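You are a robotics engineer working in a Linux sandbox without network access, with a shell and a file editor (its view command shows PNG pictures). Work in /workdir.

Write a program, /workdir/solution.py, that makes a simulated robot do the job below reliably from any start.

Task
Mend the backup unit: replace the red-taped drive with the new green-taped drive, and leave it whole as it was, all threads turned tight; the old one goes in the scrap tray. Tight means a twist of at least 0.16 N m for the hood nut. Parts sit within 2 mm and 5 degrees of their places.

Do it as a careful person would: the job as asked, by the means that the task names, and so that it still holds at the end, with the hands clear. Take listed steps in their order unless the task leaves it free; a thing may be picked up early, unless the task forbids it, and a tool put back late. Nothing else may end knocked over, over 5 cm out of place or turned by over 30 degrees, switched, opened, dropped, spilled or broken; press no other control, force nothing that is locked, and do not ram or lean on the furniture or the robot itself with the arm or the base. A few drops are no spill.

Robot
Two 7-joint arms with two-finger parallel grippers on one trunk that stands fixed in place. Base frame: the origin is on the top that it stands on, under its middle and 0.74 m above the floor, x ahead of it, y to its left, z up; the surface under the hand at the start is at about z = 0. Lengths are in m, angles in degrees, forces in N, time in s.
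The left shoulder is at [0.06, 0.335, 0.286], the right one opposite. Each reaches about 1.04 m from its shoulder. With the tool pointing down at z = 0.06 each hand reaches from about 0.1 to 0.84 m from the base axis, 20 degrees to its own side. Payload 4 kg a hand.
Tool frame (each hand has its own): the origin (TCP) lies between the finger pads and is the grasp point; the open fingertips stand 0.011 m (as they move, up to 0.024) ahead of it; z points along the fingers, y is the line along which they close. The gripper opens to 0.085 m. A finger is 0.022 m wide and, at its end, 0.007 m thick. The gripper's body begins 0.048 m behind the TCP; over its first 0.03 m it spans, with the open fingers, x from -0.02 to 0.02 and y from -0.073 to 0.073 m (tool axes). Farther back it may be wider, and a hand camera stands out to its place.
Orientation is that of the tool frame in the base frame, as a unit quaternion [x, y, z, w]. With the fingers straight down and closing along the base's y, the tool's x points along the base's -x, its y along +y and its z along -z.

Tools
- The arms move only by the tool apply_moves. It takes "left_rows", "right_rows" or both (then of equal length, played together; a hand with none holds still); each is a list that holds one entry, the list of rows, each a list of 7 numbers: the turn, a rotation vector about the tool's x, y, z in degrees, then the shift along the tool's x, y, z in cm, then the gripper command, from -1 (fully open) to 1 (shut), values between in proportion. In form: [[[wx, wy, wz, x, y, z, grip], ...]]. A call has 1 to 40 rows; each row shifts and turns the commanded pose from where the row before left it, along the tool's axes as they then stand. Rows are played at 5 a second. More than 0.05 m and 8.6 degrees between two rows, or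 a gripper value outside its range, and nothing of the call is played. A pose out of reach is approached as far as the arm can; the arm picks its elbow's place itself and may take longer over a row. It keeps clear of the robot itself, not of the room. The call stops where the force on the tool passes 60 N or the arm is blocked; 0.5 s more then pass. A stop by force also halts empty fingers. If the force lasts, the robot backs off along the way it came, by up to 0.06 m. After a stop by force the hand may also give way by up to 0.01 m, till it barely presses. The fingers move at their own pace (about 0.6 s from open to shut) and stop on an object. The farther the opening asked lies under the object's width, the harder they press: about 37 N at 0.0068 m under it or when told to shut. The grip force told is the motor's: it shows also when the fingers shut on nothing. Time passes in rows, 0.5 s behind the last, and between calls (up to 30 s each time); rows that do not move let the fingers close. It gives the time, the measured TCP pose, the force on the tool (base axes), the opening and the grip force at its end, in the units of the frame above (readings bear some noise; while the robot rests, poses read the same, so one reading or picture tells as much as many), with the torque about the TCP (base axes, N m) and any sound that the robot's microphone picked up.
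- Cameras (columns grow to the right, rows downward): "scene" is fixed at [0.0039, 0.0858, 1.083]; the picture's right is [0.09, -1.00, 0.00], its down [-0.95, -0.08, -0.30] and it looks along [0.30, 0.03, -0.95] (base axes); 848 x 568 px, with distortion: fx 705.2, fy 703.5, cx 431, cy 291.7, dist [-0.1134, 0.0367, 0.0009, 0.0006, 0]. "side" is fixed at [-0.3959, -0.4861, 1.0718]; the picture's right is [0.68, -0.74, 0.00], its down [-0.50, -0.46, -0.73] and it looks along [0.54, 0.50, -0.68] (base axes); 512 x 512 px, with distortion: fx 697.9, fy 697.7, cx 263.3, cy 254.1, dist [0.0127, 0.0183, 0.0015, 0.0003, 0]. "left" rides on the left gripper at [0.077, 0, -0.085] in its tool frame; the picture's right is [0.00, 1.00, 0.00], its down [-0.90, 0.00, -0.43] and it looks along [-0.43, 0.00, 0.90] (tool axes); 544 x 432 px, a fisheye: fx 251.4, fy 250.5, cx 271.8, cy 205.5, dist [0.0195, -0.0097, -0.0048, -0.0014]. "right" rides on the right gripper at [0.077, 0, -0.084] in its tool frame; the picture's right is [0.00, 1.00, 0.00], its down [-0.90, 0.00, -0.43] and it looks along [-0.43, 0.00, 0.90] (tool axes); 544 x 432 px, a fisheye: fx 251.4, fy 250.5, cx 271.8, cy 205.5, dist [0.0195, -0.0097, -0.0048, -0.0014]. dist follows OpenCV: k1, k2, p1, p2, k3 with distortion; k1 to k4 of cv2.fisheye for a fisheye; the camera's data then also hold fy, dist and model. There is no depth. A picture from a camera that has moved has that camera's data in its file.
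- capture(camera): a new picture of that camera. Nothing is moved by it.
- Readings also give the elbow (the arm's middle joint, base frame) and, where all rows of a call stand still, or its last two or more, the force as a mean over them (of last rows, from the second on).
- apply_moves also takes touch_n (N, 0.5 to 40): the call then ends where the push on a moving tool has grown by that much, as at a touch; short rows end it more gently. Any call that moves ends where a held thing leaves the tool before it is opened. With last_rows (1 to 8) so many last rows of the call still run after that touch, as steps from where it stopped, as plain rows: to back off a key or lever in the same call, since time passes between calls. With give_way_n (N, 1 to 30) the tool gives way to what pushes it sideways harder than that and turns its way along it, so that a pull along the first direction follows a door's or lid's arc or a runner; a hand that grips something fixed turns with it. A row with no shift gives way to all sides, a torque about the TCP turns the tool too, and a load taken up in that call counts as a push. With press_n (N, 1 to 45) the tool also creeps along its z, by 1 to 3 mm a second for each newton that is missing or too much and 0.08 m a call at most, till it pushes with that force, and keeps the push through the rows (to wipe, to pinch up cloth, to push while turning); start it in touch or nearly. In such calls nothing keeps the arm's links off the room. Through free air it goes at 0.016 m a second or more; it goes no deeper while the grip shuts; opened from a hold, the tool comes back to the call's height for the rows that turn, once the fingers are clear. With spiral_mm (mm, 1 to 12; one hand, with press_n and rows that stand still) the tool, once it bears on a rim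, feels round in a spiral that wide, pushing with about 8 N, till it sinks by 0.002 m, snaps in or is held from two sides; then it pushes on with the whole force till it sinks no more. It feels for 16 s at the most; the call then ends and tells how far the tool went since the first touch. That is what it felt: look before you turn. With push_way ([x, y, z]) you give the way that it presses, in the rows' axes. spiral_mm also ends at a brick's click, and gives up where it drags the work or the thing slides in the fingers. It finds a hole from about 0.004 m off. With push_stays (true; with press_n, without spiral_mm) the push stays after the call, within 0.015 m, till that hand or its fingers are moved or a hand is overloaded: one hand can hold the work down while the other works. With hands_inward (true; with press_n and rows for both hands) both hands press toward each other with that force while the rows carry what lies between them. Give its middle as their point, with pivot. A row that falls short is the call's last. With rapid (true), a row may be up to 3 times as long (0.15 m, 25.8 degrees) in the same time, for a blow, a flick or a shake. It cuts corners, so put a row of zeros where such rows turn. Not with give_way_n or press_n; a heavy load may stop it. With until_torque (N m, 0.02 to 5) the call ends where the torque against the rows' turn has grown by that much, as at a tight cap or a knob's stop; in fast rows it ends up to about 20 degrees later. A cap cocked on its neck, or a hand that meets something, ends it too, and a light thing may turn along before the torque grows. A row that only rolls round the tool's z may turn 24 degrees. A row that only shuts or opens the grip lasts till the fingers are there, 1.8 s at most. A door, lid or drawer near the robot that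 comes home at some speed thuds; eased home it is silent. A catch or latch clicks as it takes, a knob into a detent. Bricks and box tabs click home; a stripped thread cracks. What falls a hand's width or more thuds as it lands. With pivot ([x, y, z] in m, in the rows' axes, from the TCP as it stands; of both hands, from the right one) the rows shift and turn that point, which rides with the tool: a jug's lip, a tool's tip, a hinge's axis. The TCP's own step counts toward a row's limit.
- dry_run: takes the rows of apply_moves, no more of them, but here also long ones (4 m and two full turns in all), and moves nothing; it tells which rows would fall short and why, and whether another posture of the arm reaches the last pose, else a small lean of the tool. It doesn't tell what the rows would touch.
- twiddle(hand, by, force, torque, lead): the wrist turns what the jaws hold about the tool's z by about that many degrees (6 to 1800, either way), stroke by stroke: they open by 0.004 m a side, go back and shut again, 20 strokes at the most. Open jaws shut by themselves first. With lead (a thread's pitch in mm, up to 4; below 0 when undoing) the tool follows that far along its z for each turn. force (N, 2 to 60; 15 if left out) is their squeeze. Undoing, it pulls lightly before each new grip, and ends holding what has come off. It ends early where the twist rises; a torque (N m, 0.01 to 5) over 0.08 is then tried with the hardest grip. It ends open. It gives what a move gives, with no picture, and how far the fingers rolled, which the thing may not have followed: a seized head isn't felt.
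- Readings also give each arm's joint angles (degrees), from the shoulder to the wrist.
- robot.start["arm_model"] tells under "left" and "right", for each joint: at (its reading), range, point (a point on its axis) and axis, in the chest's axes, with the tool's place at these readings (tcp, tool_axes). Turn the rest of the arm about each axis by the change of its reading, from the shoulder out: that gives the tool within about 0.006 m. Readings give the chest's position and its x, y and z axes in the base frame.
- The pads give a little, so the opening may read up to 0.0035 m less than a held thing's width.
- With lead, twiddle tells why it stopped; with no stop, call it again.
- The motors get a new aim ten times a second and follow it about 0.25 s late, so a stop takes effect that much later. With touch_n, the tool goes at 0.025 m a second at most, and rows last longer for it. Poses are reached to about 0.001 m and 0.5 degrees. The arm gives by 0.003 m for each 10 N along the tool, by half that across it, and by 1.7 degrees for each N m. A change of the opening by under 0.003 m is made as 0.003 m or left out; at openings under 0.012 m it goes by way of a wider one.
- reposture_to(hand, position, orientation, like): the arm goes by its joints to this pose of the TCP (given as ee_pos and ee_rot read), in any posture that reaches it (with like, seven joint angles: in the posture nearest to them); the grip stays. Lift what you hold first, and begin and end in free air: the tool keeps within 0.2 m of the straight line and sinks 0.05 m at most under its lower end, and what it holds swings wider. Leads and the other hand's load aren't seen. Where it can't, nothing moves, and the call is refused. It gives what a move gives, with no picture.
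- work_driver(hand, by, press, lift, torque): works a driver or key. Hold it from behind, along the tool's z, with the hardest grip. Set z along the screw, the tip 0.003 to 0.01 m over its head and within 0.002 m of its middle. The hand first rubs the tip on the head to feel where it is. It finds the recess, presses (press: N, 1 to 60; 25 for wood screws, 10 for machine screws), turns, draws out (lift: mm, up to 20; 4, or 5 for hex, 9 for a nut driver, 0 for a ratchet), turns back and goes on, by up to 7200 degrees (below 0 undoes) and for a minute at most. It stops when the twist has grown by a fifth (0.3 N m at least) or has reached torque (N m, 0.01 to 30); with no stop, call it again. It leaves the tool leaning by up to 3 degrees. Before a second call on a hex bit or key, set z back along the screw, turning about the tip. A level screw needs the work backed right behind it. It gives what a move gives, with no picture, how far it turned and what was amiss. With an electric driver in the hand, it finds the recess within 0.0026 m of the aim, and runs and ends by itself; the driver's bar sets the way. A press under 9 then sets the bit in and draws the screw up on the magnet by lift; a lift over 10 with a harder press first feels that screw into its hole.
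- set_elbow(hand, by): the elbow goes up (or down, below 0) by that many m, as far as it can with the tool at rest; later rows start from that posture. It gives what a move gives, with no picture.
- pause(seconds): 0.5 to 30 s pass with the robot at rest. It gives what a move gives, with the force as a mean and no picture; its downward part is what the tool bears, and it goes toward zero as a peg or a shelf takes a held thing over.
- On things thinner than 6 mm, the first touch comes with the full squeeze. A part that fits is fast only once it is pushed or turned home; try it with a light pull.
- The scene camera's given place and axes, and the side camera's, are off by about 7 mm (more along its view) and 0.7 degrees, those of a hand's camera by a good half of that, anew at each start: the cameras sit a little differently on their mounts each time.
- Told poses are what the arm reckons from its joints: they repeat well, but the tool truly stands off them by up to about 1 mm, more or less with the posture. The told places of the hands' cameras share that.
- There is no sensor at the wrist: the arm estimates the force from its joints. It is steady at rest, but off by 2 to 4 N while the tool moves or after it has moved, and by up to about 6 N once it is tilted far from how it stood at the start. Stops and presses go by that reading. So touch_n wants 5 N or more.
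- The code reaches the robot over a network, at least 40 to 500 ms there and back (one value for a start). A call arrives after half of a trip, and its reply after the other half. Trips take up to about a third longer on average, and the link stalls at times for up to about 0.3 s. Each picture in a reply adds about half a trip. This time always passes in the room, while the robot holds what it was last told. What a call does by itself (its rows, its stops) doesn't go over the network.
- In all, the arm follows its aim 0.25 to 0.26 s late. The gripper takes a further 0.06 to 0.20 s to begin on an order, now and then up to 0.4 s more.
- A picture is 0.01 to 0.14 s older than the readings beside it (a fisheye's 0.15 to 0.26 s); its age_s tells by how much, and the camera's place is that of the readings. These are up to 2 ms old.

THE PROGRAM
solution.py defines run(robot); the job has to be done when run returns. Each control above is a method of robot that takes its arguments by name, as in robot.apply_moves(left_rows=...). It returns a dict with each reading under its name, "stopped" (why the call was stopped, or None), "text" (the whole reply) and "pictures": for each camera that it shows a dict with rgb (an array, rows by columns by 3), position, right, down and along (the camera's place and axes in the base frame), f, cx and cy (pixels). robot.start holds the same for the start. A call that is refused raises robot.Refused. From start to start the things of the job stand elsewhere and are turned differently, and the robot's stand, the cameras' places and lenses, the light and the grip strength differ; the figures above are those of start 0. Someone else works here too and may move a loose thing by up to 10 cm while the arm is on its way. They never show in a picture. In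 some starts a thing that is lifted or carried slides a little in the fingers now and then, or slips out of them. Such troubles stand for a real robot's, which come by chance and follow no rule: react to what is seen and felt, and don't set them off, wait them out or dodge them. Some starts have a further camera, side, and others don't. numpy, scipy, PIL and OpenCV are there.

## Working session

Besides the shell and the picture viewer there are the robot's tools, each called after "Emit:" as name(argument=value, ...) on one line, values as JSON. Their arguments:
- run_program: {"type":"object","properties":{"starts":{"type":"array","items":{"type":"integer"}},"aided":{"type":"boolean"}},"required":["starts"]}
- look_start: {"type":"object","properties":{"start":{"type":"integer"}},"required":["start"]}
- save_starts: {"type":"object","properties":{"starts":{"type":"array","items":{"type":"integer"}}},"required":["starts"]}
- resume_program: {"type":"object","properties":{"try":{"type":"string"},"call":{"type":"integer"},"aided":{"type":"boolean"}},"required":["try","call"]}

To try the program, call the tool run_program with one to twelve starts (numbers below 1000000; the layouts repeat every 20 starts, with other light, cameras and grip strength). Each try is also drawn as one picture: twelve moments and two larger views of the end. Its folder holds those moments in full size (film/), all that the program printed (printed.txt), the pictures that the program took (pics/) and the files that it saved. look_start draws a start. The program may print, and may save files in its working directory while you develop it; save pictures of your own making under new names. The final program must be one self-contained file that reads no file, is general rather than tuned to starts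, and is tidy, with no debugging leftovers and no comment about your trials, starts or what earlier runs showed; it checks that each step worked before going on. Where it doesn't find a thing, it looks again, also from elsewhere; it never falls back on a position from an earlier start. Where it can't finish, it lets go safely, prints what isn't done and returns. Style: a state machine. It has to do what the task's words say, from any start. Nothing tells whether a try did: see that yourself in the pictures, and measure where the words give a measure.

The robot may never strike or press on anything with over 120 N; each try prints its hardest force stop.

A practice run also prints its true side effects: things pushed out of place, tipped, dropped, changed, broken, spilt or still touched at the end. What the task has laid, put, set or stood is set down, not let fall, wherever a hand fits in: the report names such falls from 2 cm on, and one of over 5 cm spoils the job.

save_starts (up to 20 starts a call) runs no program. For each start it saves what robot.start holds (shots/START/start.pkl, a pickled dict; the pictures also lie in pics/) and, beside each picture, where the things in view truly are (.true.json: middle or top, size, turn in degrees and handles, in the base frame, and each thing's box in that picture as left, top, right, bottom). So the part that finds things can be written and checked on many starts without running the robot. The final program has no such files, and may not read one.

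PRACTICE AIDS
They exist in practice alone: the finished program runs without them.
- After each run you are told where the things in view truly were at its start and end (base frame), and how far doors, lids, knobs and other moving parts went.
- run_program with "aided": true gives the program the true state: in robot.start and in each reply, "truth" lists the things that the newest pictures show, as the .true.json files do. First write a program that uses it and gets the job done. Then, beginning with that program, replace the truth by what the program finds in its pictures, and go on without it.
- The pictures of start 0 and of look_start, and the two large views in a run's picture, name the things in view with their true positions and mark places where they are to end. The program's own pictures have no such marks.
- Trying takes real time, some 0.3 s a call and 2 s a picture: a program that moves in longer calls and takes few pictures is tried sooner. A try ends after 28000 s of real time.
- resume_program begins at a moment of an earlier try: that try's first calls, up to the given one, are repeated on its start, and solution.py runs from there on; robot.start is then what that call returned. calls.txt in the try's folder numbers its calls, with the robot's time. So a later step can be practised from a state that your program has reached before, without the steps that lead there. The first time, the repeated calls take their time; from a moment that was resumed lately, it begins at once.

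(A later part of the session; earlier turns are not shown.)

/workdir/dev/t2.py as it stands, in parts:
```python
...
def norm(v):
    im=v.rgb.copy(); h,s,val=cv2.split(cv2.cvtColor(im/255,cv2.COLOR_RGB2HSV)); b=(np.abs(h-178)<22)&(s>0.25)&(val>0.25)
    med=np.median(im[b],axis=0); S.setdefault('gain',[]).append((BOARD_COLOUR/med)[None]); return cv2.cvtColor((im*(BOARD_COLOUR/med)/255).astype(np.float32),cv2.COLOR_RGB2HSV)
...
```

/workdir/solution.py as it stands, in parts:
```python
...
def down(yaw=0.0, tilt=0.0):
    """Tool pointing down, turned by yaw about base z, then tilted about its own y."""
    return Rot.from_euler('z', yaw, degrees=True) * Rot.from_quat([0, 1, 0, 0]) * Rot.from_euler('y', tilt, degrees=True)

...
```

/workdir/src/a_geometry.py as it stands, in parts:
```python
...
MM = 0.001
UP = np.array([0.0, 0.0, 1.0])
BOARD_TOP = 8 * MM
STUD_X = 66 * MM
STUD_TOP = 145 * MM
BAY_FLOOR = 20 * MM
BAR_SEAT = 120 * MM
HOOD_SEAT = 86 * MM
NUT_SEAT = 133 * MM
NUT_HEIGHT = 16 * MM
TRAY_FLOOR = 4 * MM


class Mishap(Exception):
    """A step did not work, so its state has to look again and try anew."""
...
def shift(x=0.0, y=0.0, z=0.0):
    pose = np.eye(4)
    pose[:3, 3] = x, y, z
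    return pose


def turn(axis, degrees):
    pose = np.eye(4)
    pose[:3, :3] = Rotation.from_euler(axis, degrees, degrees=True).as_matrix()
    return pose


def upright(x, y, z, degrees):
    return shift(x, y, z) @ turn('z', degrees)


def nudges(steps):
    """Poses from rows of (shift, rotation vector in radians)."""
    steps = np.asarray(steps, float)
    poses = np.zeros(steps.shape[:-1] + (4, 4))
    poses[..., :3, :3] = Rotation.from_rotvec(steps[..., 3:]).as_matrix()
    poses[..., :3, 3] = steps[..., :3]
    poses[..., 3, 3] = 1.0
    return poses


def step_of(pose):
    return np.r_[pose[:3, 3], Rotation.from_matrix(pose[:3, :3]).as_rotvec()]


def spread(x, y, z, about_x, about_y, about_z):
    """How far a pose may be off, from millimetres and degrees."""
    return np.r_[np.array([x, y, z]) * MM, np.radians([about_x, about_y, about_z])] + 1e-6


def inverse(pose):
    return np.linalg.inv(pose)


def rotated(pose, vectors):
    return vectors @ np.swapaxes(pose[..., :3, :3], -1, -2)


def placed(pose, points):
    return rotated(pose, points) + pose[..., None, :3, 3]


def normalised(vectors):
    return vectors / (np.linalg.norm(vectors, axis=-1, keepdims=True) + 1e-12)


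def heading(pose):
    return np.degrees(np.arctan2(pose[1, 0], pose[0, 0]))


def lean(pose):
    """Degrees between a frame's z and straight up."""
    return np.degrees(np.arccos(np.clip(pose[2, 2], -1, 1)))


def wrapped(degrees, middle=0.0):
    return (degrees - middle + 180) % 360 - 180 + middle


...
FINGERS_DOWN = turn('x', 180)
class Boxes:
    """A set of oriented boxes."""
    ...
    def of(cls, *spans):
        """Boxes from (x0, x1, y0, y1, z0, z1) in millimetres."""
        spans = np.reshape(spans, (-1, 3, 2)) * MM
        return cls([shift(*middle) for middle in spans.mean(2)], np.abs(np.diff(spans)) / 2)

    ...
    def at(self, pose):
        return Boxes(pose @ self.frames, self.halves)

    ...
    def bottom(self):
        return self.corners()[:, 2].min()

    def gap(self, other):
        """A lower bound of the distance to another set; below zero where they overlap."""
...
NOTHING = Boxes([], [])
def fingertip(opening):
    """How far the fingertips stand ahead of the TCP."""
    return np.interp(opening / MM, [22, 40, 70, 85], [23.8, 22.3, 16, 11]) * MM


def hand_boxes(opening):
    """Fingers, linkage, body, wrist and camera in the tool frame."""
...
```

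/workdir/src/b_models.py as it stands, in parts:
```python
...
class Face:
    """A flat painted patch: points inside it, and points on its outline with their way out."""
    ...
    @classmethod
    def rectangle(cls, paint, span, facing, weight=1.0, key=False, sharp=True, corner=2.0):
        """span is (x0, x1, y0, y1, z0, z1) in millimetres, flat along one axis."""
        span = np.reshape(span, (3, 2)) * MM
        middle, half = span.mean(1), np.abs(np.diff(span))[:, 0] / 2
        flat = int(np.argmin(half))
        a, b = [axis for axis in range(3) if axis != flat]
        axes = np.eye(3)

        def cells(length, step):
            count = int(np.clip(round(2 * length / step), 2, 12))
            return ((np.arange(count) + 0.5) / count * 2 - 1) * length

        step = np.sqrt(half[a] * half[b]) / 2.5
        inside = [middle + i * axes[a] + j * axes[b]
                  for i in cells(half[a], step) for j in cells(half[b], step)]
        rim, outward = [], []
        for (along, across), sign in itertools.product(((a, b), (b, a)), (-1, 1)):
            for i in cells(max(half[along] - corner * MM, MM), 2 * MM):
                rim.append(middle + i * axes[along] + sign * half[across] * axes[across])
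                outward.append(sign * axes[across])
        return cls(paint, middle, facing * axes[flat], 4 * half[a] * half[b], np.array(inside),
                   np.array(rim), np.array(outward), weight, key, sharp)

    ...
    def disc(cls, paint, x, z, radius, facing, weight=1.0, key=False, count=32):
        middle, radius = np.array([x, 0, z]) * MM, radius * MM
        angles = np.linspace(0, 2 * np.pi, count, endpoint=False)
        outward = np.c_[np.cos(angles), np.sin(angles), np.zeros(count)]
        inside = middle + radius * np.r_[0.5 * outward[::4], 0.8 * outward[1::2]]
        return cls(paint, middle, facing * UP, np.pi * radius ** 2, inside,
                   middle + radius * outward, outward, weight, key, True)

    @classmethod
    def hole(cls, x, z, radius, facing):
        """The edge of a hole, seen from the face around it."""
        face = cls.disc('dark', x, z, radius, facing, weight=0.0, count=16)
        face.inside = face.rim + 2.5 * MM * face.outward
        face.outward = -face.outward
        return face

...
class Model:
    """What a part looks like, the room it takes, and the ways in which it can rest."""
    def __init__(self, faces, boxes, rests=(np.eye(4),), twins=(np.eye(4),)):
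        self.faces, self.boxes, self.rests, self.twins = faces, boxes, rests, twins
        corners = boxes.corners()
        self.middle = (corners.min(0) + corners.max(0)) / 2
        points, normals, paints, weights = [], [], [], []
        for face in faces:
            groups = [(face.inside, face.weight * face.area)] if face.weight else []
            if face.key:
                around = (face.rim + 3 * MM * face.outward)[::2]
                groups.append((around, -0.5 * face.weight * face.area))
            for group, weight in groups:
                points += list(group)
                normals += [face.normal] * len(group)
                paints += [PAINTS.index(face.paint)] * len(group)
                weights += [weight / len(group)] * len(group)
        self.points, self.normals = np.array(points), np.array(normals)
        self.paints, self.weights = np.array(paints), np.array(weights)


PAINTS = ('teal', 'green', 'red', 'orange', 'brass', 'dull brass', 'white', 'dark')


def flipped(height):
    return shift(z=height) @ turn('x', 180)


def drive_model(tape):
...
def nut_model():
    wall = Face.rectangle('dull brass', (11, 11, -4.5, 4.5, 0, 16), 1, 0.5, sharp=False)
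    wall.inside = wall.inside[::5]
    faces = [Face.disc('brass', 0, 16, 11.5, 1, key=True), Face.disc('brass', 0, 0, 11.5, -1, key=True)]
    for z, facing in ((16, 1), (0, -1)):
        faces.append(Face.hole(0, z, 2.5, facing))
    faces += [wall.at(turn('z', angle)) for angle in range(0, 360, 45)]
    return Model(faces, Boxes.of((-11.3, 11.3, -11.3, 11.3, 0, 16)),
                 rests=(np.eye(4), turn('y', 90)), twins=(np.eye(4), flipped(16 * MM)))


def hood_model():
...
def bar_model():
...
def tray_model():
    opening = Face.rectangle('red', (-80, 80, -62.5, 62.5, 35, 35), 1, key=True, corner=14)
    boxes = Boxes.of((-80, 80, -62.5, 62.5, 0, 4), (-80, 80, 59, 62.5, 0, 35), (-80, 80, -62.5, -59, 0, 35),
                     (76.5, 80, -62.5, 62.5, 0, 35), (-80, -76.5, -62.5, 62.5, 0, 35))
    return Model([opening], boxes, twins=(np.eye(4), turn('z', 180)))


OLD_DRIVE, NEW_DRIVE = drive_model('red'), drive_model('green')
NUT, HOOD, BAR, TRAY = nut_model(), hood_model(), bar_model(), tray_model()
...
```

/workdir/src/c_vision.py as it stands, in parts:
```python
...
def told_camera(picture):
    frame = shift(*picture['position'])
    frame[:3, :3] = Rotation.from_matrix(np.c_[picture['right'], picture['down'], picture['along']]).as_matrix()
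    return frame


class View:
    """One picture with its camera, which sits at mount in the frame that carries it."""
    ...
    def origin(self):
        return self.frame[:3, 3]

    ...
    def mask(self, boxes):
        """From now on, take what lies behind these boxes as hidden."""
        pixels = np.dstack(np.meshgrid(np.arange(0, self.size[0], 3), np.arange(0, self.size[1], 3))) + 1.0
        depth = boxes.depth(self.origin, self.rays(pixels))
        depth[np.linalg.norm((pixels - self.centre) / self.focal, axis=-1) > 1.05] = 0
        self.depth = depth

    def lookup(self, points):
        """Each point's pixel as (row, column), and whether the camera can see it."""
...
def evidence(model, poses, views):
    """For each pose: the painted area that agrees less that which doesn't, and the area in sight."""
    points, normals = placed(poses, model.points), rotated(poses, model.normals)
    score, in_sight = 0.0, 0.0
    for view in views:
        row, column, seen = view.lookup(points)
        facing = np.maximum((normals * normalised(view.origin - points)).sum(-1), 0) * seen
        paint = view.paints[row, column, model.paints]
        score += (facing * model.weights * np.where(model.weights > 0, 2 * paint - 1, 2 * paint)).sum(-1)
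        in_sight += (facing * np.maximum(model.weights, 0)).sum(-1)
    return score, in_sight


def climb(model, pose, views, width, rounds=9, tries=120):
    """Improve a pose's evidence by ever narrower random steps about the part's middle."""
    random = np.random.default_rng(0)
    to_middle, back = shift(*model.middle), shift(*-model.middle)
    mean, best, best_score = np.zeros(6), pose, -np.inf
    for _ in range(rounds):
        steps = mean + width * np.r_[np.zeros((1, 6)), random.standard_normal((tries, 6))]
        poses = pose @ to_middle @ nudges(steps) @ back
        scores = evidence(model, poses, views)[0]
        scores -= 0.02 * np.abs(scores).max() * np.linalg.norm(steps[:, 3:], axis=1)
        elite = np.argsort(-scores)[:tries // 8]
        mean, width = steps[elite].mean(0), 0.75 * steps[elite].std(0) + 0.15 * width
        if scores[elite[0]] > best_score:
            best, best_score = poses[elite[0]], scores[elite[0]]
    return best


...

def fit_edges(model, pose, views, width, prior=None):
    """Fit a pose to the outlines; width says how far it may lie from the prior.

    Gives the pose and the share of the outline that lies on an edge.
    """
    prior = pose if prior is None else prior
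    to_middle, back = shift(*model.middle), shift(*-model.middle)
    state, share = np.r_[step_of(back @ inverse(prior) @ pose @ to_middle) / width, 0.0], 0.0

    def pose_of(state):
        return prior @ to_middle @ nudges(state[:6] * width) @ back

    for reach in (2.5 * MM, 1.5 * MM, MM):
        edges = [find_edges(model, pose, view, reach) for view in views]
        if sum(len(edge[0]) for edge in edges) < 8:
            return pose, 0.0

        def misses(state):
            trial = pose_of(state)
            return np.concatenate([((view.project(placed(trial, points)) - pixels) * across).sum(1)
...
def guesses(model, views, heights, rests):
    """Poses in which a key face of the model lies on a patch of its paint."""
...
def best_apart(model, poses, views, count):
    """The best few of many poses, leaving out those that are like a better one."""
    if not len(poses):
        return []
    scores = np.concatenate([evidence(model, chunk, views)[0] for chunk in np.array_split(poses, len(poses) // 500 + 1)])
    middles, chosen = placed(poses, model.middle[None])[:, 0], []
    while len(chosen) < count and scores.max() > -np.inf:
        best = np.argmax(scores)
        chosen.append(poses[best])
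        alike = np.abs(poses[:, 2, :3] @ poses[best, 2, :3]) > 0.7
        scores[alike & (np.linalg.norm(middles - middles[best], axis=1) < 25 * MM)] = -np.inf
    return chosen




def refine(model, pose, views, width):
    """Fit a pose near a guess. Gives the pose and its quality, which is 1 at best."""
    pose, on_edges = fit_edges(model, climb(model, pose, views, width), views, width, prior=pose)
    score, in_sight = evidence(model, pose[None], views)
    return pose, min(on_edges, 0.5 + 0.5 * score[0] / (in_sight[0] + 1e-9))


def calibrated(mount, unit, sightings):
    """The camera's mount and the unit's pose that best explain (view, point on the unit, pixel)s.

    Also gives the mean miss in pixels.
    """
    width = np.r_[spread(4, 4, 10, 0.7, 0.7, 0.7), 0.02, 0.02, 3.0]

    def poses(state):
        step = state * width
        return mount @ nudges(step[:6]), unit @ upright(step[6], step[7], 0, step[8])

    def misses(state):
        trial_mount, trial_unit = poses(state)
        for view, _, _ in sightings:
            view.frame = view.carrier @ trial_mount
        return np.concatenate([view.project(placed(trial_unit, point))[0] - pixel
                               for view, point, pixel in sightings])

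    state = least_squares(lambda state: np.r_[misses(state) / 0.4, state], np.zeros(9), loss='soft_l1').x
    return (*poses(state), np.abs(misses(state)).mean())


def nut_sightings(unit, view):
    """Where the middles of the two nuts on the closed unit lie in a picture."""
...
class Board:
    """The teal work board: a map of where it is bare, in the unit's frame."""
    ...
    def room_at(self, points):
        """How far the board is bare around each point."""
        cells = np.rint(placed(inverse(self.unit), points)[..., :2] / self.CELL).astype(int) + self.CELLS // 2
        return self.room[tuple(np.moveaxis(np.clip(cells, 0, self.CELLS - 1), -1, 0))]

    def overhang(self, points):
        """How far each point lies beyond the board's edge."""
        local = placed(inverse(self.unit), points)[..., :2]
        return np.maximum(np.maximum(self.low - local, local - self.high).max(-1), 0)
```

View /workdir/a.png

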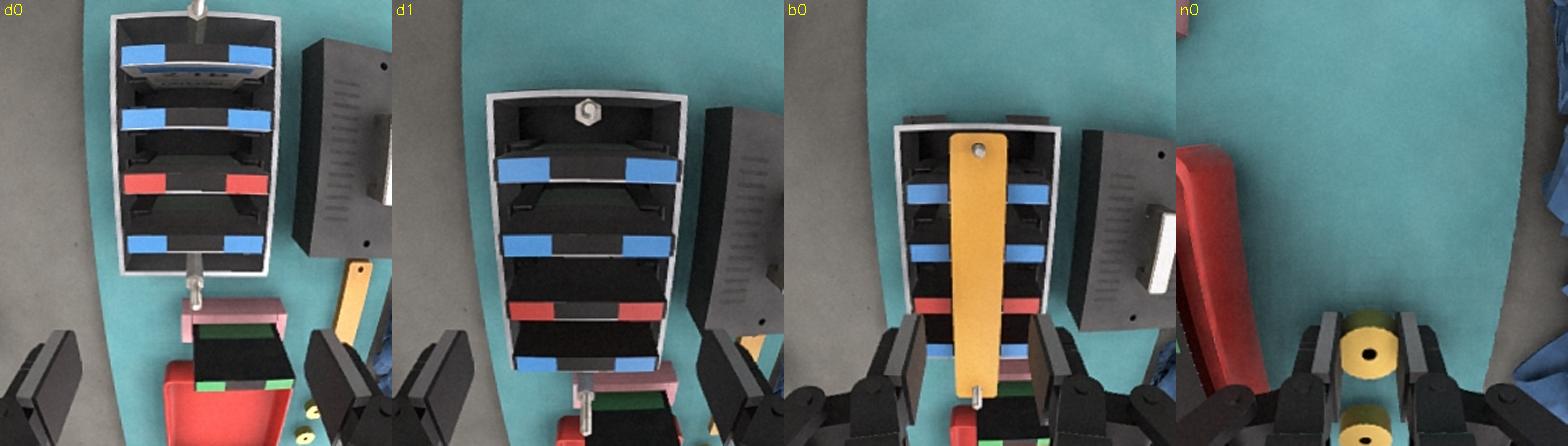

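```bash
cd /workdir && python3 - <<'EOF'
s=open('src/b_models.py').read()
s=s[:s.index("OLD_DRIVE, NEW_DRIVE =")]
s=s.replace("rests=(np.eye(4), turn('y', 90)), twins=(np.eye(4), flipped(16 * MM)))",
 "rests=(np.eye(4), turn('y', 90)), twins=[turn('z', angle) @ side for angle in range(0, 180, 30)\n                                                          for side in (np.eye(4), flipped(NUT_HEIGHT))])")
s+='''def rim_model():
    strips = []
    for sign in (-1, 1):
        strips += [(-75, 75, sign * 43.5, sign * 46, 86, 86), (sign * 75.5, sign * 78, -43, 43, 86, 86)]
    return Model([Face.rectangle('white', strip, 1, key=True) for strip in strips], CASE)


HOLDER = Boxes.of((-14, 14, -44, 44, 0, 38))
CASE = Boxes.of((-78, 78, -46, 46, 0, 86), (-87, 87, -55, 55, 0, 24),
                (62, 70, -4, 4, 86, 145), (-70, -62, -4, 4, 86, 145))
DRIVE_ROW = Boxes.of((-50, 50, -35, 35, 86, 120))
OLD_DRIVE, NEW_DRIVE = drive_model('red'), drive_model('green')
NUT, HOOD, BAR, TRAY, RIM = nut_model(), hood_model(), bar_model(), tray_model(), rim_model()
NUT_TOP = Model(NUT.faces[:1], NUT.boxes)
CLOSED_UNIT = Model([face.at(shift(z=HOOD_SEAT)) for face in HOOD.faces[:2]]
                    + [Face.disc('brass', x, 149, 11.5, 1, 8, key=True) for x in (-66, 66)], CASE)


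class Grip:
    """A way to hold a part, from millimetres and degrees in its frame.

    The fingertips reach (x, z) with the hand leaning by pitch; across turns all that about z.
    """

    def __init__(self, x, z, pitch, width, opening, across=0):
        self.width, self.opening = width * MM, opening * MM
        self.from_top = pitch == across == 0
        self.tool = (turn('z', across) @ shift(x * MM, 0, z * MM) @ turn('y', pitch)
                     @ FINGERS_DOWN @ shift(z=-fingertip(self.width)))


SIDES = (1, -1)
NUT_GRIPS = ([Grip(0, 2.7, 0, 22, 36)]
             + [Grip(-2 * side, 9.5, 45 * side, 22, 36) for side in SIDES]
             + [Grip(-8 * side, 8, 90 * side, 22, 36) for side in SIDES])
HOOD_GRIPS = [Grip(0, 51, 0, 16, 40)] + [Grip(2 * side, 58, 45 * side, 59, 80, across=90) for side in SIDES]
BAR_GRIPS = [Grip(x, 1.8, 0, 24, 42) for x in (0, 25, -25)]
DRIVE_GRIPS = ([Grip(0, 71, 0, 70, 85)]
               + [Grip(4.2 * side, z, pitch * side, 70, 85) for z, pitch in ((66, 45), (82, 45), (34, 135))
                  for side in SIDES]
               + [Grip(-3.5 * side, z, 90 * side, 70, 85) for z in (50, 30, 70) for side in SIDES]
               + [Grip(12 * side, 68, 45 * side, 10, 30, across=90) for side in SIDES])


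'''
open('src/b_models.py','w').write(s)

s=open('src/a_geometry.py').read()
s=s.replace('''def lean(pose):''','''def facing(tool):
    """The heading of the camera side of a tool that points down or at a slant."""
    return np.degrees(np.arctan2(tool[0, 1], -tool[1, 1]))


def lean(pose):''')
s=s.replace('''def nudges(steps):''','''def raised(pose, by):
    return shift(z=by) @ pose


def nudges(steps):''')
s=s.replace('''    """How far a pose may be off, from millimetres and degrees."""''','''    """How far a pose may be off, from millimetres and degrees; x is toward the camera's side, z up."""''')
open('src/a_geometry.py','w').write(s)

s=open('src/b_models.py').read()
s=s.replace('''        self.paints, self.weights = np.array(paints), np.array(weights)
''','''        self.paints, self.weights = np.array(paints), np.array(weights)

    def middle_at(self, pose):
        return placed(pose, self.middle[None])[..., 0, :]

    def resting(self, rest, degrees, level):
        """The pose in which the part rests at a level, with its middle over the origin."""
        pose = turn('z', degrees) @ rest
        return shift(*-self.middle_at(pose)[:2], level - self.boxes.at(pose).bottom()) @ pose
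''')
open('src/b_models.py','w').write(s)

s=open('src/c_vision.py').read()
s=s.replace('''def climb(model, pose, views, width, rounds=9, tries=120):
    """Improve a pose's evidence by ever narrower random steps about the part's middle."""
    random = np.random.default_rng(0)
    to_middle, back = shift(*model.middle), shift(*-model.middle)
''','''def pivot_of(model, pose, views):
    """The frame in which a part's pose is varied: at its middle, turned like the hand."""
    return upright(*model.middle_at(pose), facing(views[0].carrier))


def climb(model, pose, views, width, rounds=9, tries=120):
    """Improve a pose's evidence by ever narrower random steps."""
    random = np.random.default_rng(0)
    pivot = pivot_of(model, pose, views)
''')
s=s.replace("poses = pose @ to_middle @ nudges(steps) @ back","poses = pivot @ nudges(steps) @ (inverse(pivot) @ pose)")
s=s.replace('''def fit_edges(model, pose, views, width, prior=None):''','''def fit_edges(model, pose, views, width, prior):''')
s=s.replace('''    prior = pose if prior is None else prior
    to_middle, back = shift(*model.middle), shift(*-model.middle)
    state, share = np.r_[step_of(back @ inverse(prior) @ pose @ to_middle) / width, 0.0], 0.0

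    def pose_of(state):
        return prior @ to_middle @ nudges(state[:6] * width) @ back
''','''    pivot = pivot_of(model, prior, views)
    local = inverse(pivot) @ prior
    state, share = np.r_[step_of(inverse(pivot) @ pose @ inverse(local)) / width, 0.0], 0.0

    def pose_of(state):
        return pivot @ nudges(state[:6] * width) @ local
''')
s=s.replace("width, prior=pose)","width, pose)")
s=s.replace("        facing = np.maximum((normals","        squarely = np.maximum((normals").replace("(facing * model.weights","(squarely * model.weights").replace("(facing * np.maximum(model.weights","(squarely * np.maximum(model.weights")
s=s.replace("middles, chosen = placed(poses, model.middle[None])[:, 0], []","middles, chosen = model.middle_at(poses), []")
s=s.replace('''def calibrated(''','''def settled(model, pose, levels):
    """The resting pose that is nearest to a pose, at one of the levels if it is near one."""
    up = pose[2, :3]
    rests = [inverse(twin)[:3, :3] @ rest[2, :3] for rest in model.rests for twin in model.twins]
    rests = [twin[:3, :3] @ rest[2, :3] for rest in model.rests for twin in model.twins]
    nearest = rotated(pose, max(rests, key=lambda rest: rest @ up))
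    axis = np.cross(nearest, UP)
    middle = shift(*model.middle_at(pose))
    tilt = nudges(np.r_[0, 0, 0, normalised(axis) * np.arccos(np.clip(nearest[2], -1, 1))])
    pose = middle @ tilt @ inverse(middle) @ pose
    drop = min((level - model.bottom_at(pose) for level in levels), key=abs)
    return raised(pose, drop) if abs(drop) < 4 * MM else pose


def calibrated(''').replace("    rests = [inverse(twin)[:3, :3] @ rest[2, :3] for rest in model.rests for twin in model.twins]\n","").replace("model.bottom_at(pose)","model.boxes.at(pose).bottom()")
open('src/c_vision.py','w').write(s)
s=open('src/b_models.py').read()
s=s.replace("facing, weight","side, weight").replace("facing * axes[flat]","side * axes[flat]").replace("facing * UP","side * UP").replace("radius, facing)","radius, side)").replace("for z, facing in","for z, side in").replace("2.5, facing)","2.5, side)")
open('src/b_models.py','w').write(s)
EOF
grep -n "facing" src/b_models.py
cat > src/d_arm.py <<'EOF'


# ---------------------------------------------------------------- the arm

FULL_OPENING = 85 * MM
SHOULDER = np.array([0.06, -0.335, 0.286])
WRIST = np.array([[0.0, 0.0, -0.31]])
FAST, STEADY, GENTLE = 40 * MM, 5 * MM, 2.5 * MM  # per row
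TOUCH = 7.0


def from_shoulder(tool):
    return placed(tool, WRIST)[0] - SHOULDER


def bearing(tool):
    x, y, _ = from_shoulder(tool)
    return np.degrees(np.arctan2(y, x))


def in_reach(tool):
    """A quick test of whether the right arm can take a pose."""
    return (lean(tool) > 118 and 0.26 < np.linalg.norm(from_shoulder(tool)) < 0.71
            and abs(wrapped(facing(tool) - bearing(tool))) < 145)


def within_reach(tool):
    """The pose, moved level toward or away from the shoulder as far as that takes."""
    way = from_shoulder(tool)
    span = np.clip(np.linalg.norm(way), 0.27, 0.70)
    level = np.sqrt(max(span ** 2 - way[2] ** 2, 0.01))
    return shift(*way[:2] * (level / np.linalg.norm(way[:2]) - 1)) @ tool


class Arm:
    """One arm with its gripper and camera, moved by poses instead of rows."""

    def __init__(self, robot, side):
        self.robot, self.side = robot, side
        self.read(robot.start)
        self.aim, self.asked_opening = self.pose, FULL_OPENING
        self.told_mount = inverse(self.pose) @ told_camera(robot.start['pictures'][side])
        self.mount = self.told_mount

    def read(self, reply):
        self.reply = reply
        self.pose = shift(*reply[f'{self.side}_ee_pos'])
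        self.pose[:3, :3] = Rotation.from_quat(reply[f'{self.side}_ee_rot']).as_matrix()
        self.opening = reply[f'{self.side}_grip_width']
        self.roll = reply[f'{self.side}_joint angles'][-1]

    def order(self, control, **arguments):
        """Use a control that moves the arm by itself. Gives the reason why it stopped."""
        self.read(control(hand=self.side, **arguments))
        self.aim = self.pose
        return self.reply['stopped'] or ''

    def path(self, targets, stride):
        """Poses through the targets, a row apart, turning the way that the wrist has room for."""
        last, roll = self.aim, self.roll
        for target in targets:
            swing = wrapped(facing(target) - facing(last))
            roll += swing - wrapped(bearing(target) - bearing(last))
            if abs(roll) > 190 and abs(swing) > 10:
                swing, roll = swing - np.copysign(360, roll), roll - np.copysign(360, roll)
            tilt = step_of(inverse(last) @ turn('z', -swing) @ target) * [0, 0, 0, 1, 1, 1]
            way = target[:3, 3] - last[:3, 3]
            count = int(max(np.linalg.norm(way) / stride, (abs(swing) + np.degrees(np.linalg.norm(tilt))) / 8)) + 1
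            for share in np.arange(1, count + 1) / count:
                pose = turn('z', share * swing) @ last @ nudges(share * tilt)
                pose[:3, 3] = last[:3, 3] + share * way
                yield pose
            last = target

    def rows(self, targets, stride):
        poses = [self.aim, *self.path(targets, stride)]
        steps = [step_of(inverse(before) @ after) for before, after in zip(poses, poses[1:])]
        grip = 1 - 2 * self.asked_opening / FULL_OPENING
        return [np.r_[np.degrees(step[3:]), 100 * step[:3], grip].tolist() for step in steps]

    def play(self, rows, **options):
        """Gives the reason if the rows were stopped."""
        for first in range(0, len(rows), 40):
            self.read(self.robot.apply_moves(**{f'{self.side}_rows': [rows[first:first + 40]]}, **options))
            if self.reply['stopped']:
                break
        stopped = self.reply['stopped'] or ''
        if stopped or options:
            self.aim = self.pose
        if 'left the tool' in stopped:
            raise Mishap('the part slipped out of the fingers')
        return stopped

    def go(self, *targets, stride=FAST):
        """Move through free air."""
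        stopped = self.play(self.rows(targets, stride))
        miss = step_of(inverse(targets[-1]) @ self.pose)
        if stopped or np.linalg.norm(miss[:3]) > 12 * MM or np.linalg.norm(miss[3:]) > 0.1:
            self.aim = self.pose
            raise Mishap(f'the arm did not get there ({stopped or "out of reach"})')
        self.aim = targets[-1] @ nudges(0.4 * miss)

    def settle(self, target):
        """Move to a pose and take out what the joints' friction leaves."""
        self.go(target, stride=2 * STEADY)
        for _ in range(3):
            miss = step_of(inverse(target) @ self.pose)
            if np.linalg.norm(miss[:2]) < 0.35 * MM and np.linalg.norm(miss[3:]) < np.radians(0.35):
                break
            self.go(target)

    def feel(self, target, stride=GENTLE):
        """Move until the tool touches something. Tells whether it did."""
        return bool(self.play(self.rows([target], stride), touch_n=TOUCH))

    def press(self, force, rows, **options):
        self.play(self.rows([self.aim] * rows, FAST), press_n=force, **options)

    def open_to(self, opening):
        self.asked_opening = opening
        self.play(self.rows([self.aim], FAST))

    def can_follow(self, *targets):
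        rows = self.rows(targets, 3 * FAST)[:40]
        return 'every row is in reach' in self.robot.dry_run(**{f'{self.side}_rows': [rows]})['text']

    def heard(self, sound):
        return any(line.startswith('heard') and sound in line for line in self.reply['text'].splitlines())

    def look(self):
        picture = self.robot.capture(camera=self.side)['pictures'][self.side]
        carrier = told_camera(picture) @ inverse(self.told_mount)
        carrier[:3, 3] = self.pose[:3, 3]
        return View(picture, carrier, self.mount)
EOF
cat > src/e_bench.py <<'EOF'


# ---------------------------------------------------------------- finding and handling the parts

CLEARANCE = 18 * MM
APPROACH = 45 * MM
SURVEY_HEIGHT = 0.30
LEVELS = (BOARD_TOP, 0.0, BOARD_TOP + TRAY_FLOOR, BAY_FLOOR, HOOD_SEAT, BAR_SEAT, NUT_SEAT)
RESTING = spread(4, 4, 0.4, 0.3, 0.3, 4)
ANYHOW = spread(6, 6, 6, 12, 12, 12)
JUST_GRIPPED = spread(2, 0.3, 0.6, 0.3, 1, 0.4)
CARRIED = spread(0.4, 0.2, 4, 0.3, 1.5, 0.3)
SWUNG = spread(3, 0.3, 4, 0.5, 12, 0.5)
GOOD_FIT = 0.55


class Part:
    """A loose thing: where it was last seen, where it belongs, and where it is to wait."""

    def __init__(self, name, model, grips=()):
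        self.name, self.model, self.grips = name, model, grips
        self.pose = self.seat = self.spot = None
        self.lost = False

    def middle(self):
        return self.model.middle_at(self.pose)

    def offset(self, pose):
        """Level distance, height and tilt from a pose."""
        way = self.middle() - self.model.middle_at(pose)
        tilt = min(lean(inverse(pose) @ self.pose @ twin) for twin in self.model.twins)
        return np.hypot(*way[:2]), way[2], tilt


class Hold:
    """A grip on a part with the camera on one side, and the tool pose that takes it."""

    def __init__(self, part, grip, twin, side):
        self.part, self.grip = part, grip
        self.in_hand = inverse(grip.tool @ turn('z', side))
        self.tool = part.pose @ twin @ inverse(self.in_hand)

    def tool_for(self, goal):
        return goal @ inverse(self.in_hand)

    def room(self, tool, obstacles):
        """The least gap to the obstacles while the hand comes and shuts, or opens and goes."""
        open_hand = hand_boxes(self.grip.opening)
        swept = open_hand + open_hand.at(shift(z=-APPROACH / 2)) + hand_boxes(self.grip.width + 3 * MM)
        return swept.at(tool).gap(obstacles)


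class Bench:
    """What is known of the work place, and the skills of looking, taking and laying down."""

    def __init__(self, arm):
        self.arm = arm
        self.unit = self.board = self.holder = self.hold = None
        self.nuts = [Part(f'{which} hood nut', NUT, NUT_GRIPS) for which in ('right', 'left')]
        self.hood, self.bar = Part('hood', HOOD, HOOD_GRIPS), Part('retaining bar', BAR, BAR_GRIPS)
        self.old_drive = Part('red-taped drive', OLD_DRIVE, DRIVE_GRIPS)
        self.new_drive = Part('green-taped drive', NEW_DRIVE, DRIVE_GRIPS)
        self.tray = Part('scrap tray', TRAY)
        self.parts = [self.tray, self.hood, self.bar, self.old_drive, self.new_drive, *self.nuts]

    # ---- what is in the way

    def others(self, part):
        held = self.hold and self.hold.part
        return [other for other in self.parts
                if other.pose is not None and not other.lost and other not in (part, held)]

    def solids(self, but=None):
        boxes = NOTHING if self.unit is None else CASE.at(self.unit)
        if self.holder is not None:
            boxes += HOLDER.at(self.holder)
        return sum((part.model.boxes.at(part.pose) for part in self.others(but)), boxes)

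    def obstacles(self, but=None):
        return self.solids(but) + (NOTHING if self.unit is None else DRIVE_ROW.at(self.unit))

    def hand(self):
        """The hand with what it holds, in the tool frame."""
        if self.hold:
            return hand_boxes(self.hold.grip.width) + self.hold.part.model.boxes.at(self.hold.in_hand)
        return hand_boxes(self.arm.asked_opening) + hand_boxes(self.arm.opening)

    def clear_above(self, tool):
        """The pose, raised until the hand and its load are clear of everything."""
        hand, obstacles = self.hand(), self.obstacles()
        while hand.at(tool).gap(obstacles) < CLEARANCE or hand.at(tool).bottom() < BOARD_TOP + CLEARANCE:
            tool = raised(tool, 4 * MM)
        return tool

    def travel(self, target):
        """Go up, across at the lowest height that is clear, and down to the target."""
        hand, obstacles, start = self.hand(), self.obstacles(), self.arm.aim
        for height in np.arange(max(start[2, 3], target[2, 3]), 0.45, 10 * MM):
            up, over = raised(start, height - start[2, 3]), raised(target, height - target[2, 3])
            across = [pose for pose in self.arm.path([up, over], 12 * MM) if pose[2, 3] > height - 1e-6]
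            if all(hand.at(pose).gap(obstacles) > CLEARANCE - 3 * MM
                   and hand.at(pose).bottom() > BOARD_TOP + CLEARANCE - 3 * MM for pose in across):
                break
        corners = [pose for pose, end in ((up, start), (over, target)) if pose[2, 3] > end[2, 3] + MM]
        self.arm.go(*[pose for pose in (*corners, target) for _ in range(2)])

    # ---- looking

    def look(self, subject=None):
        """A picture in which all that may hide the subject is masked."""
        view = self.arm.look()
        hand = hand_boxes(self.arm.opening) if self.hold and self.hold.part is subject else self.hand()
        view.mask(self.solids(subject) + hand.at(view.carrier))
        return view

    def look_at(self, point, subject=None, swing=0, height=None, back=30 * MM):
        """Take a picture of a point from above, with the camera swung round from its usual side."""
        if not self.hold:
            self.arm.asked_opening = FULL_OPENING
        height = height or max(point[2] + 75 * MM, 0.12)
        tool = upright(point[0], point[1], height, 90 + swing) @ FINGERS_DOWN @ shift(x=-back)
        tool = self.clear_above(within_reach(tool))
        if subject is not None and subject.lost:
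            tool = raised(tool, max(0.0, 0.16 - tool[2, 3]))
        self.travel(within_reach(tool))
        view = self.look(subject)
        self.notice_changes(view, subject)
        return view

    def notice_changes(self, view, subject):
        """Mark the things on the board that are plainly not where they were."""
        for part in self.others(subject):
            if part.model.boxes.at(part.pose).bottom() < BAY_FLOOR - 2 * MM:
                score, in_sight = evidence(part.model, part.pose[None], [view])
                near = np.linalg.norm(part.middle() - view.origin) < 0.32
                if near and in_sight[0] > 0.15 * np.maximum(part.model.weights, 0).sum() and score[0] < -0.6 * in_sight[0]:
                    part.lost = True

    def top_of(self, part, pose):
        return np.r_[part.model.middle_at(pose)[:2], part.model.boxes.at(pose).corners()[:, 2].max()]

    def find(self, part, width=RESTING):
        """Measure a part where it should be; if it is not there, search for it."""
        if part.pose is not None and not part.lost:
            view = self.look_at(self.top_of(part, part.pose), part)
            pose, quality = refine(part.model, part.pose, [view], width)
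            if quality > GOOD_FIT:
                part.pose = pose
                return
        self.search(part)

    def lookouts(self, hint):
        """Places to look down on, with the camera's swing: the hint, then all over and around the board."""
        low, high = self.board.low, self.board.high
        grid = [(x, y, BOARD_TOP) for x in np.linspace(low[0], high[0], 5) for y in np.linspace(low[1], high[1], 3)]
        points = sorted(placed(self.unit, np.array(grid)), key=lambda point: np.linalg.norm(point - hint))
        return [(hint, 0), (hint, -110), *zip(points, itertools.cycle((0, -70, 50)))]

    def search(self, part, hint=None):
        if hint is None:
            hint = self.unit[:3, 3] if part.pose is None else part.middle()
        part.lost, views, tried = True, [], []
        for point, swing in self.lookouts(hint):
            views.append(self.look_at(point, part, swing, SURVEY_HEIGHT))
            for pose, quality in self.candidates(part, views[-1:], views[-3:])[:2]:
                middle = part.model.middle_at(pose)
                if quality > 0.3 and all(np.linalg.norm(middle - other) > 15 * MM for other in tried):
                    tried.append(middle)
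                    if self.examine(part, pose):
                        return
        raise Mishap(f'the {part.name} is not to be found')

    def plausible(self, part, pose):
        """Whether the part would lie on something, near the board, and not in another loose part."""
        boxes = part.model.boxes.at(pose)
        return (self.board.overhang(part.model.middle_at(pose)[None])[0] < 0.2 and boxes.bottom() > -8 * MM
                and boxes.gap(self.obstacles(part) + self.board.boxes) < 10 * MM
                and all(np.linalg.norm(other.middle() - part.model.middle_at(pose)) > 14 * MM
                        for other in self.others(part) if other is not self.tray and part is not self.tray))

    def candidates(self, part, sources, views, near=None):
        """Poses of a part that the pictures suggest, with their quality, the best first."""
        model = part.model
        poses = guesses(model, sources, (BOARD_TOP, BAY_FLOOR, HOOD_SEAT, BAR_SEAT, NUT_SEAT), model.rests)
        middles = model.middle_at(poses)
        on_unit = np.abs(placed(inverse(self.unit), middles)[:, :2] / [0.09, 0.06]).max(1) < 1
        keep = on_unit | (middles[:, 2] < BOARD_TOP + np.abs(model.middle).max() + 5 * MM) | (middles[:, 2] < 0.06)
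        keep &= self.board.overhang(middles) < 0.2
        if near is not None:
            keep &= np.linalg.norm(middles - model.middle_at(near), axis=1) < 40 * MM
        starts = best_apart(model, poses[keep], views, 5) + ([] if near is None else [near])
        found = []
        for start in starts:
            free = refine(model, start, views, ANYHOW)
            rest = refine(model, settled(model, free[0], LEVELS), views, RESTING)
            pose, quality = free if free[1] > rest[1] + 0.12 else rest
            if self.plausible(part, pose):
                found.append((pose, quality))
        return sorted(found, key=lambda fit: -fit[1])

    def examine(self, part, pose):
        """Look at a candidate closely from two sides, and take it for the part if it fits well."""
        top = self.top_of(part, pose)
        views = [self.look_at(top, part, swing, top[2] + 0.1, back) for swing, back in ((-90, 0.0), (0, 30 * MM))]
        found = self.candidates(part, views, views, near=pose)
        if found and found[0][1] > GOOD_FIT:
            part.pose, part.lost = found[0][0], False
        return not part.lost

    def gauge(self, width):
        """Measure how the held part lies in the hand. Gives its pose."""
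        part = self.hold.part
        view = self.look(part)
        pose, quality = refine(part.model, view.carrier @ self.hold.in_hand, [view], width)
        if quality > 0.4:
            self.hold.in_hand = inverse(view.carrier) @ pose
        part.pose = view.carrier @ self.hold.in_hand
        return part.pose

    # ---- planning

    def spots(self, part, near, rests=(np.eye(4),)):
        """Poses on bare board in which a part is clear of the rest, the nearest first."""
        taken = self.obstacles(part)
        for other in self.parts:
            if other is not part and other.spot is not None:
                taken += other.model.boxes.at(other.spot)
        options = []
        for rest, angle in itertools.product(rests, (0, -90, 90, 180)):
            pose = part.model.resting(rest, heading(self.unit) + angle, 0.0)
            outline = self.board.places[:, None] + part.model.boxes.at(pose).corners()
            for place in self.board.places[self.board.room_at(outline).min(1) > 13 * MM]:
                options.append((np.linalg.norm(place[:2] - near[:2]) + abs(angle) * 0.3 * MM, place, pose))
        for _, place, pose in sorted(options, key=lambda option: option[0]):
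            if part.model.boxes.at(shift(*place) @ pose).gap(taken) > CLEARANCE:
                yield shift(*place) @ pose

    def holds(self, part, top_only):
        """All ways in which the hand can take a part as it lies, each with its cost."""
        obstacles, holds = self.obstacles(part), []
        for (rank, grip), twin, side in itertools.product(enumerate(part.grips), part.model.twins, (0, 180)):
            hold = Hold(part, grip, twin, side)
            if (top_only and not grip.from_top) or not in_reach(hold.tool) or abs(hold.tool[2, 1]) > 0.45:
                continue
            room = hold.room(hold.tool, obstacles)
            if min(room, hold.room(hold.tool, self.board.boxes) + MM) > 0.3 * MM:
                outside = self.board.overhang(hand_boxes(grip.opening).at(hold.tool).corners()).max()
                cost = (0.05 * rank + abs(wrapped(facing(hold.tool) - 90)) / 180 + 5 * abs(hold.tool[2, 1])
                        + 8 * max(outside - 0.04, 0) - 100 * min(room, 5 * MM))
                holds.append((cost, hold))
        return holds

    def plan(self, part, goals, room, top_only=False):
        """The easiest hold that brings a part to the first goal that can be reached, and that goal."""
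        holds = [(0, self.hold)] if self.hold else self.holds(part, top_only)
        obstacles = self.obstacles(part)
        for goal in goals if holds else ():
            options = []
            for cost, hold in holds:
                tool = hold.tool_for(goal)
                if (in_reach(tool) and in_reach(raised(tool, 50 * MM)) and abs(tool[2, 1]) < 0.1
                        and hold.room(tool, obstacles) > room and hold.room(tool, self.board.boxes) > -MM):
                    options.append((cost + abs(wrapped(facing(tool) - 90)) / 90, hold))
            if options:
                return min(options, key=lambda option: option[0])[1], goal
        return None

    # ---- handling

    def approach(self, hold):
        """Bring the open fingers round a part."""
        self.arm.asked_opening = hold.grip.opening
        self.travel(hold.tool @ shift(z=-APPROACH))
        if self.arm.feel(hold.tool, STEADY) and np.linalg.norm(self.arm.pose[:3, 3] - hold.tool[:3, 3]) > 3 * MM:
            raise Mishap(f'the fingers met something on their way to the {hold.part.name}')
        self.arm.settle(hold.tool)

    def check_grip(self, hold):
        if abs(self.arm.opening - hold.grip.width) > 4.5 * MM:
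            raise Mishap(f'the fingers do not hold the {hold.part.name}')
        self.hold = hold

    def take(self, hold):
        self.approach(hold)
        self.arm.open_to(0.0)
        self.check_grip(hold)
        self.gauge(JUST_GRIPPED)

    def lift(self):
        """Draw the held part straight up, slowly at first, until it is clear."""
        self.arm.go(raised(self.arm.aim, 14 * MM), stride=STEADY)
        self.check_grip(self.hold)

    def release(self, opening=None):
        part, opening = self.hold.part, opening or self.hold.grip.opening
        part.pose, self.hold = self.arm.pose @ self.hold.in_hand, None
        self.arm.open_to(opening)

    def withdraw(self):
        self.arm.go(self.arm.aim @ shift(z=-APPROACH), stride=3 * STEADY)

    def set_down(self, goal):
        """Carry the held part to a resting pose, lower it until it touches, and let go."""
        hold = self.hold
        self.travel(raised(hold.tool_for(goal), CLEARANCE + 4 * MM))
        self.check_grip(hold)
        if not hold.grip.from_top or hold.part.grips is DRIVE_GRIPS:
            self.gauge(CARRIED if hold.grip.from_top else SWUNG)
            self.arm.settle(raised(hold.tool_for(goal), 8 * MM))
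        if not self.arm.feel(raised(hold.tool_for(goal), -10 * MM)):
            raise Mishap(f'the {hold.part.name} did not come to rest')
        self.release()
        hold.part.pose = shift(*hold.part.middle()[:2] - hold.part.model.middle_at(goal)[:2]) @ goal
        self.withdraw()

    def move_to_board(self, part):
        """Stand a part on bare board, or else lay it where it is easier to take."""
        near = part.middle() if part.spot is None else part.spot[:3, 3]
        plan = (self.plan(part, self.spots(part, near), 10 * MM)
                or self.plan(part, self.spots(part, self.board.roomiest(), part.model.rests[1:3]), 10 * MM))
        if not plan:
            raise Mishap(f'there is no way to move the {part.name}')
        hold, goal = plan
        if not self.hold:
            self.take(hold)
        self.lift()
        self.set_down(goal)
        self.find(part)

    def fetch(self, part, goals, top_only):
        """Take a part so that it can go to one of the goals, setting it right first if need be."""
        self.find(part)
        for _ in range(3):
            plan = self.plan(part, goals, 0.3 * MM, top_only)
            if plan:
                self.take(plan[0])
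                self.lift()
                return plan[1]
            self.move_to_board(part)
        raise Mishap(f'the {part.name} cannot be taken the right way')

    def fit(self, part, entry, home):
        """Put a part on its seat; it meets its guides at entry above that, and is in below home."""
        self.fetch(part, [part.seat], top_only=True)
        for _ in range(3):
            self.travel(self.clear_above(self.hold.tool_for(part.seat)))
            self.check_grip(self.hold)
            self.gauge(CARRIED)
            tool = self.hold.tool_for(part.seat)
            if not self.arm.feel(raised(tool, entry + 4 * MM), STEADY):
                self.arm.settle(raised(tool, entry + 3 * MM))
            if self.sink(tool, home):
                self.release()
                return
        raise Mishap(f'the {part.name} does not go in')

    def sink(self, tool, home):
        """Lower the held part, feeling round if it stands on an edge. Tells whether it got home."""
        for last_chance in (False, True):
            lowest = raised(self.arm.aim, tool[2, 3] - 5 * MM - self.arm.aim[2, 3])
            self.arm.feel(lowest, STEADY if self.arm.aim[2, 3] > tool[2, 3] + 30 * MM else GENTLE)
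            if self.gauge(CARRIED)[2, 3] - self.hold.part.seat[2, 3] < home:
                return True
            if not last_chance:
                self.arm.press(10, rows=5, spiral_mm=4)
        return False
EOF
cat > src/f_job.py <<'EOF'


# ---------------------------------------------------------------- the job

THREAD_PITCH = 0.8  # mm
TIGHT = 0.3  # N m, well over what the task asks for
PLUG_PUSH = (30, 42)  # N
ATTEMPTS = 5
LEFT_REST = shift(0.38, 0.62, 0.40)
CALIBRATION_LOOKS = (  # camera swing, height, and how far the tool stands back from the unit's middle
    (0, 0.20, 0.045), (-45, 0.19, 0.04), (-85, 0.19, 0.03), (-85, 0.28, 0.0), (0, 0.19, 0.085),
    (0, 0.19, 0.0), (45, 0.19, 0.04), (85, 0.19, 0.03), (85, 0.28, 0.0))


class State(Enum):
    GET_READY = auto()
    FIND_UNIT = auto()
    CALIBRATE_CAMERA = auto()
    SURVEY_BOARD = auto()
    REMOVE_RIGHT_NUT = auto()
    REMOVE_LEFT_NUT = auto()
    REMOVE_HOOD = auto()
    REMOVE_BAR = auto()
    SCRAP_OLD_DRIVE = auto()
    FIT_NEW_DRIVE = auto()
    FIT_BAR = auto()
    FIT_HOOD = auto()
    FIT_LEFT_NUT = auto()
    FIT_RIGHT_NUT = auto()
    CHECK_RESULT = auto()
    DONE = auto()
    RECOVER = auto()


class Job:
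    """The state machine. Each state has a method of its name, which raises Mishap unless it worked."""

    def __init__(self, robot):
        self.robot = robot
        self.arm = Arm(robot, 'right')
        self.bench = Bench(self.arm)
        self.views = []

    def run(self):
        step = state = State.GET_READY
        failures = dict.fromkeys(State, 0)
        while state is not State.DONE and failures[step] < ATTEMPTS:
            try:
                getattr(self, state.name.lower())()
            except (Mishap, self.robot.Refused) as mishap:
                print(f'{self.words(state)}: {mishap}')
                failures[step] += 1
                state = State.RECOVER
            else:
                if state is not State.RECOVER:
                    step = State(step.value + 1)
                state = State.RECOVER if any(part.lost for part in self.bench.parts) else step
        self.leave()
        left = [self.words(State(number)) for number in range(step.value, State.DONE.value)]
        print('Not done: ' + ', '.join(left) if left else 'The backup unit is mended.')

    @staticmethod
    def words(state):
        return state.name.lower().replace('_', ' ')

    # ---- getting to know the place

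    def get_ready(self):
        idle = Arm(self.robot, 'left')
        rest = idle.pose.copy()
        rest[:3, 3] = LEFT_REST[:3, 3]
        idle.go(raised(idle.pose, max(0.0, 0.34 - idle.pose[2, 3])), rest)
        self.arm.go(raised(self.arm.aim, max(0.0, SURVEY_HEIGHT + 0.02 - self.arm.aim[2, 3])))

    def board_middle(self):
        """Roughly where the fixed cameras see the teal board."""
        ticks = np.arange(-0.8, 0.8, 0.01)
        grid = np.dstack(np.meshgrid(ticks[ticks > 0.05], ticks, BOARD_TOP)).reshape(-1, 3)
        teal = np.zeros(len(grid), bool)
        for name in {'scene', 'side'} & set(self.robot.start['pictures']):
            picture = self.robot.capture(camera=name)['pictures'][name]
            view = View(picture, np.eye(4), told_camera(picture))
            row, column, seen = view.lookup(grid)
            teal |= seen & (view.paints[row, column, PAINTS.index('teal')] > 0.5)
        return np.median(grid[teal], axis=0) if teal.any() else self.arm.pose[:3, 3]

    def find_unit(self):
        middle = self.board_middle()
        for x, y in ((0, 0), (-0.08, -0.15), (-0.08, 0.15), (0.1, 0.15), (0.1, -0.15), (0, -0.35), (0, 0.35)):
            view = self.bench.look_at(middle + [x, y, 0], height=SURVEY_HEIGHT + 0.02, back=0.05)
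            if not self.views:
                self.arm.order(self.robot.set_elbow, by=0.3)
            self.views.append(view)
            for guess in best_apart(CLOSED_UNIT, guesses(CLOSED_UNIT, [view], [0], CLOSED_UNIT.rests), [view], 4):
                pose, quality = refine(CLOSED_UNIT, guess, [view], spread(5, 5, 6, 0, 0, 6))
                if quality > 0.62:
                    self.place_unit(upright(*pose[:2, 3], 0, wrapped(2 * heading(pose), 180) / 2))
                    return
        raise Mishap('the backup unit is not in sight')

    def place_unit(self, unit, closed=True):
        """Take note of the unit's pose, and of the seats that go with it."""
        bench = self.bench
        if bench.new_drive.seat is not None:
            bench.new_drive.seat = unit @ inverse(bench.unit) @ bench.new_drive.seat
        bench.unit = unit
        bench.hood.seat, bench.bar.seat = raised(unit, HOOD_SEAT), raised(unit, BAR_SEAT)
        for nut, side in zip(bench.nuts, (-1, 1)):
            nut.seat = unit @ shift(side * STUD_X, 0, NUT_SEAT)
        for part in (bench.hood, *bench.nuts) if closed else ():
            part.pose = part.seat

    def calibrate_camera(self):
        """Learn how the camera truly sits on the hand from looks at the two nuts."""
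        bench, arm, sightings, miss = self.bench, self.arm, [], np.inf
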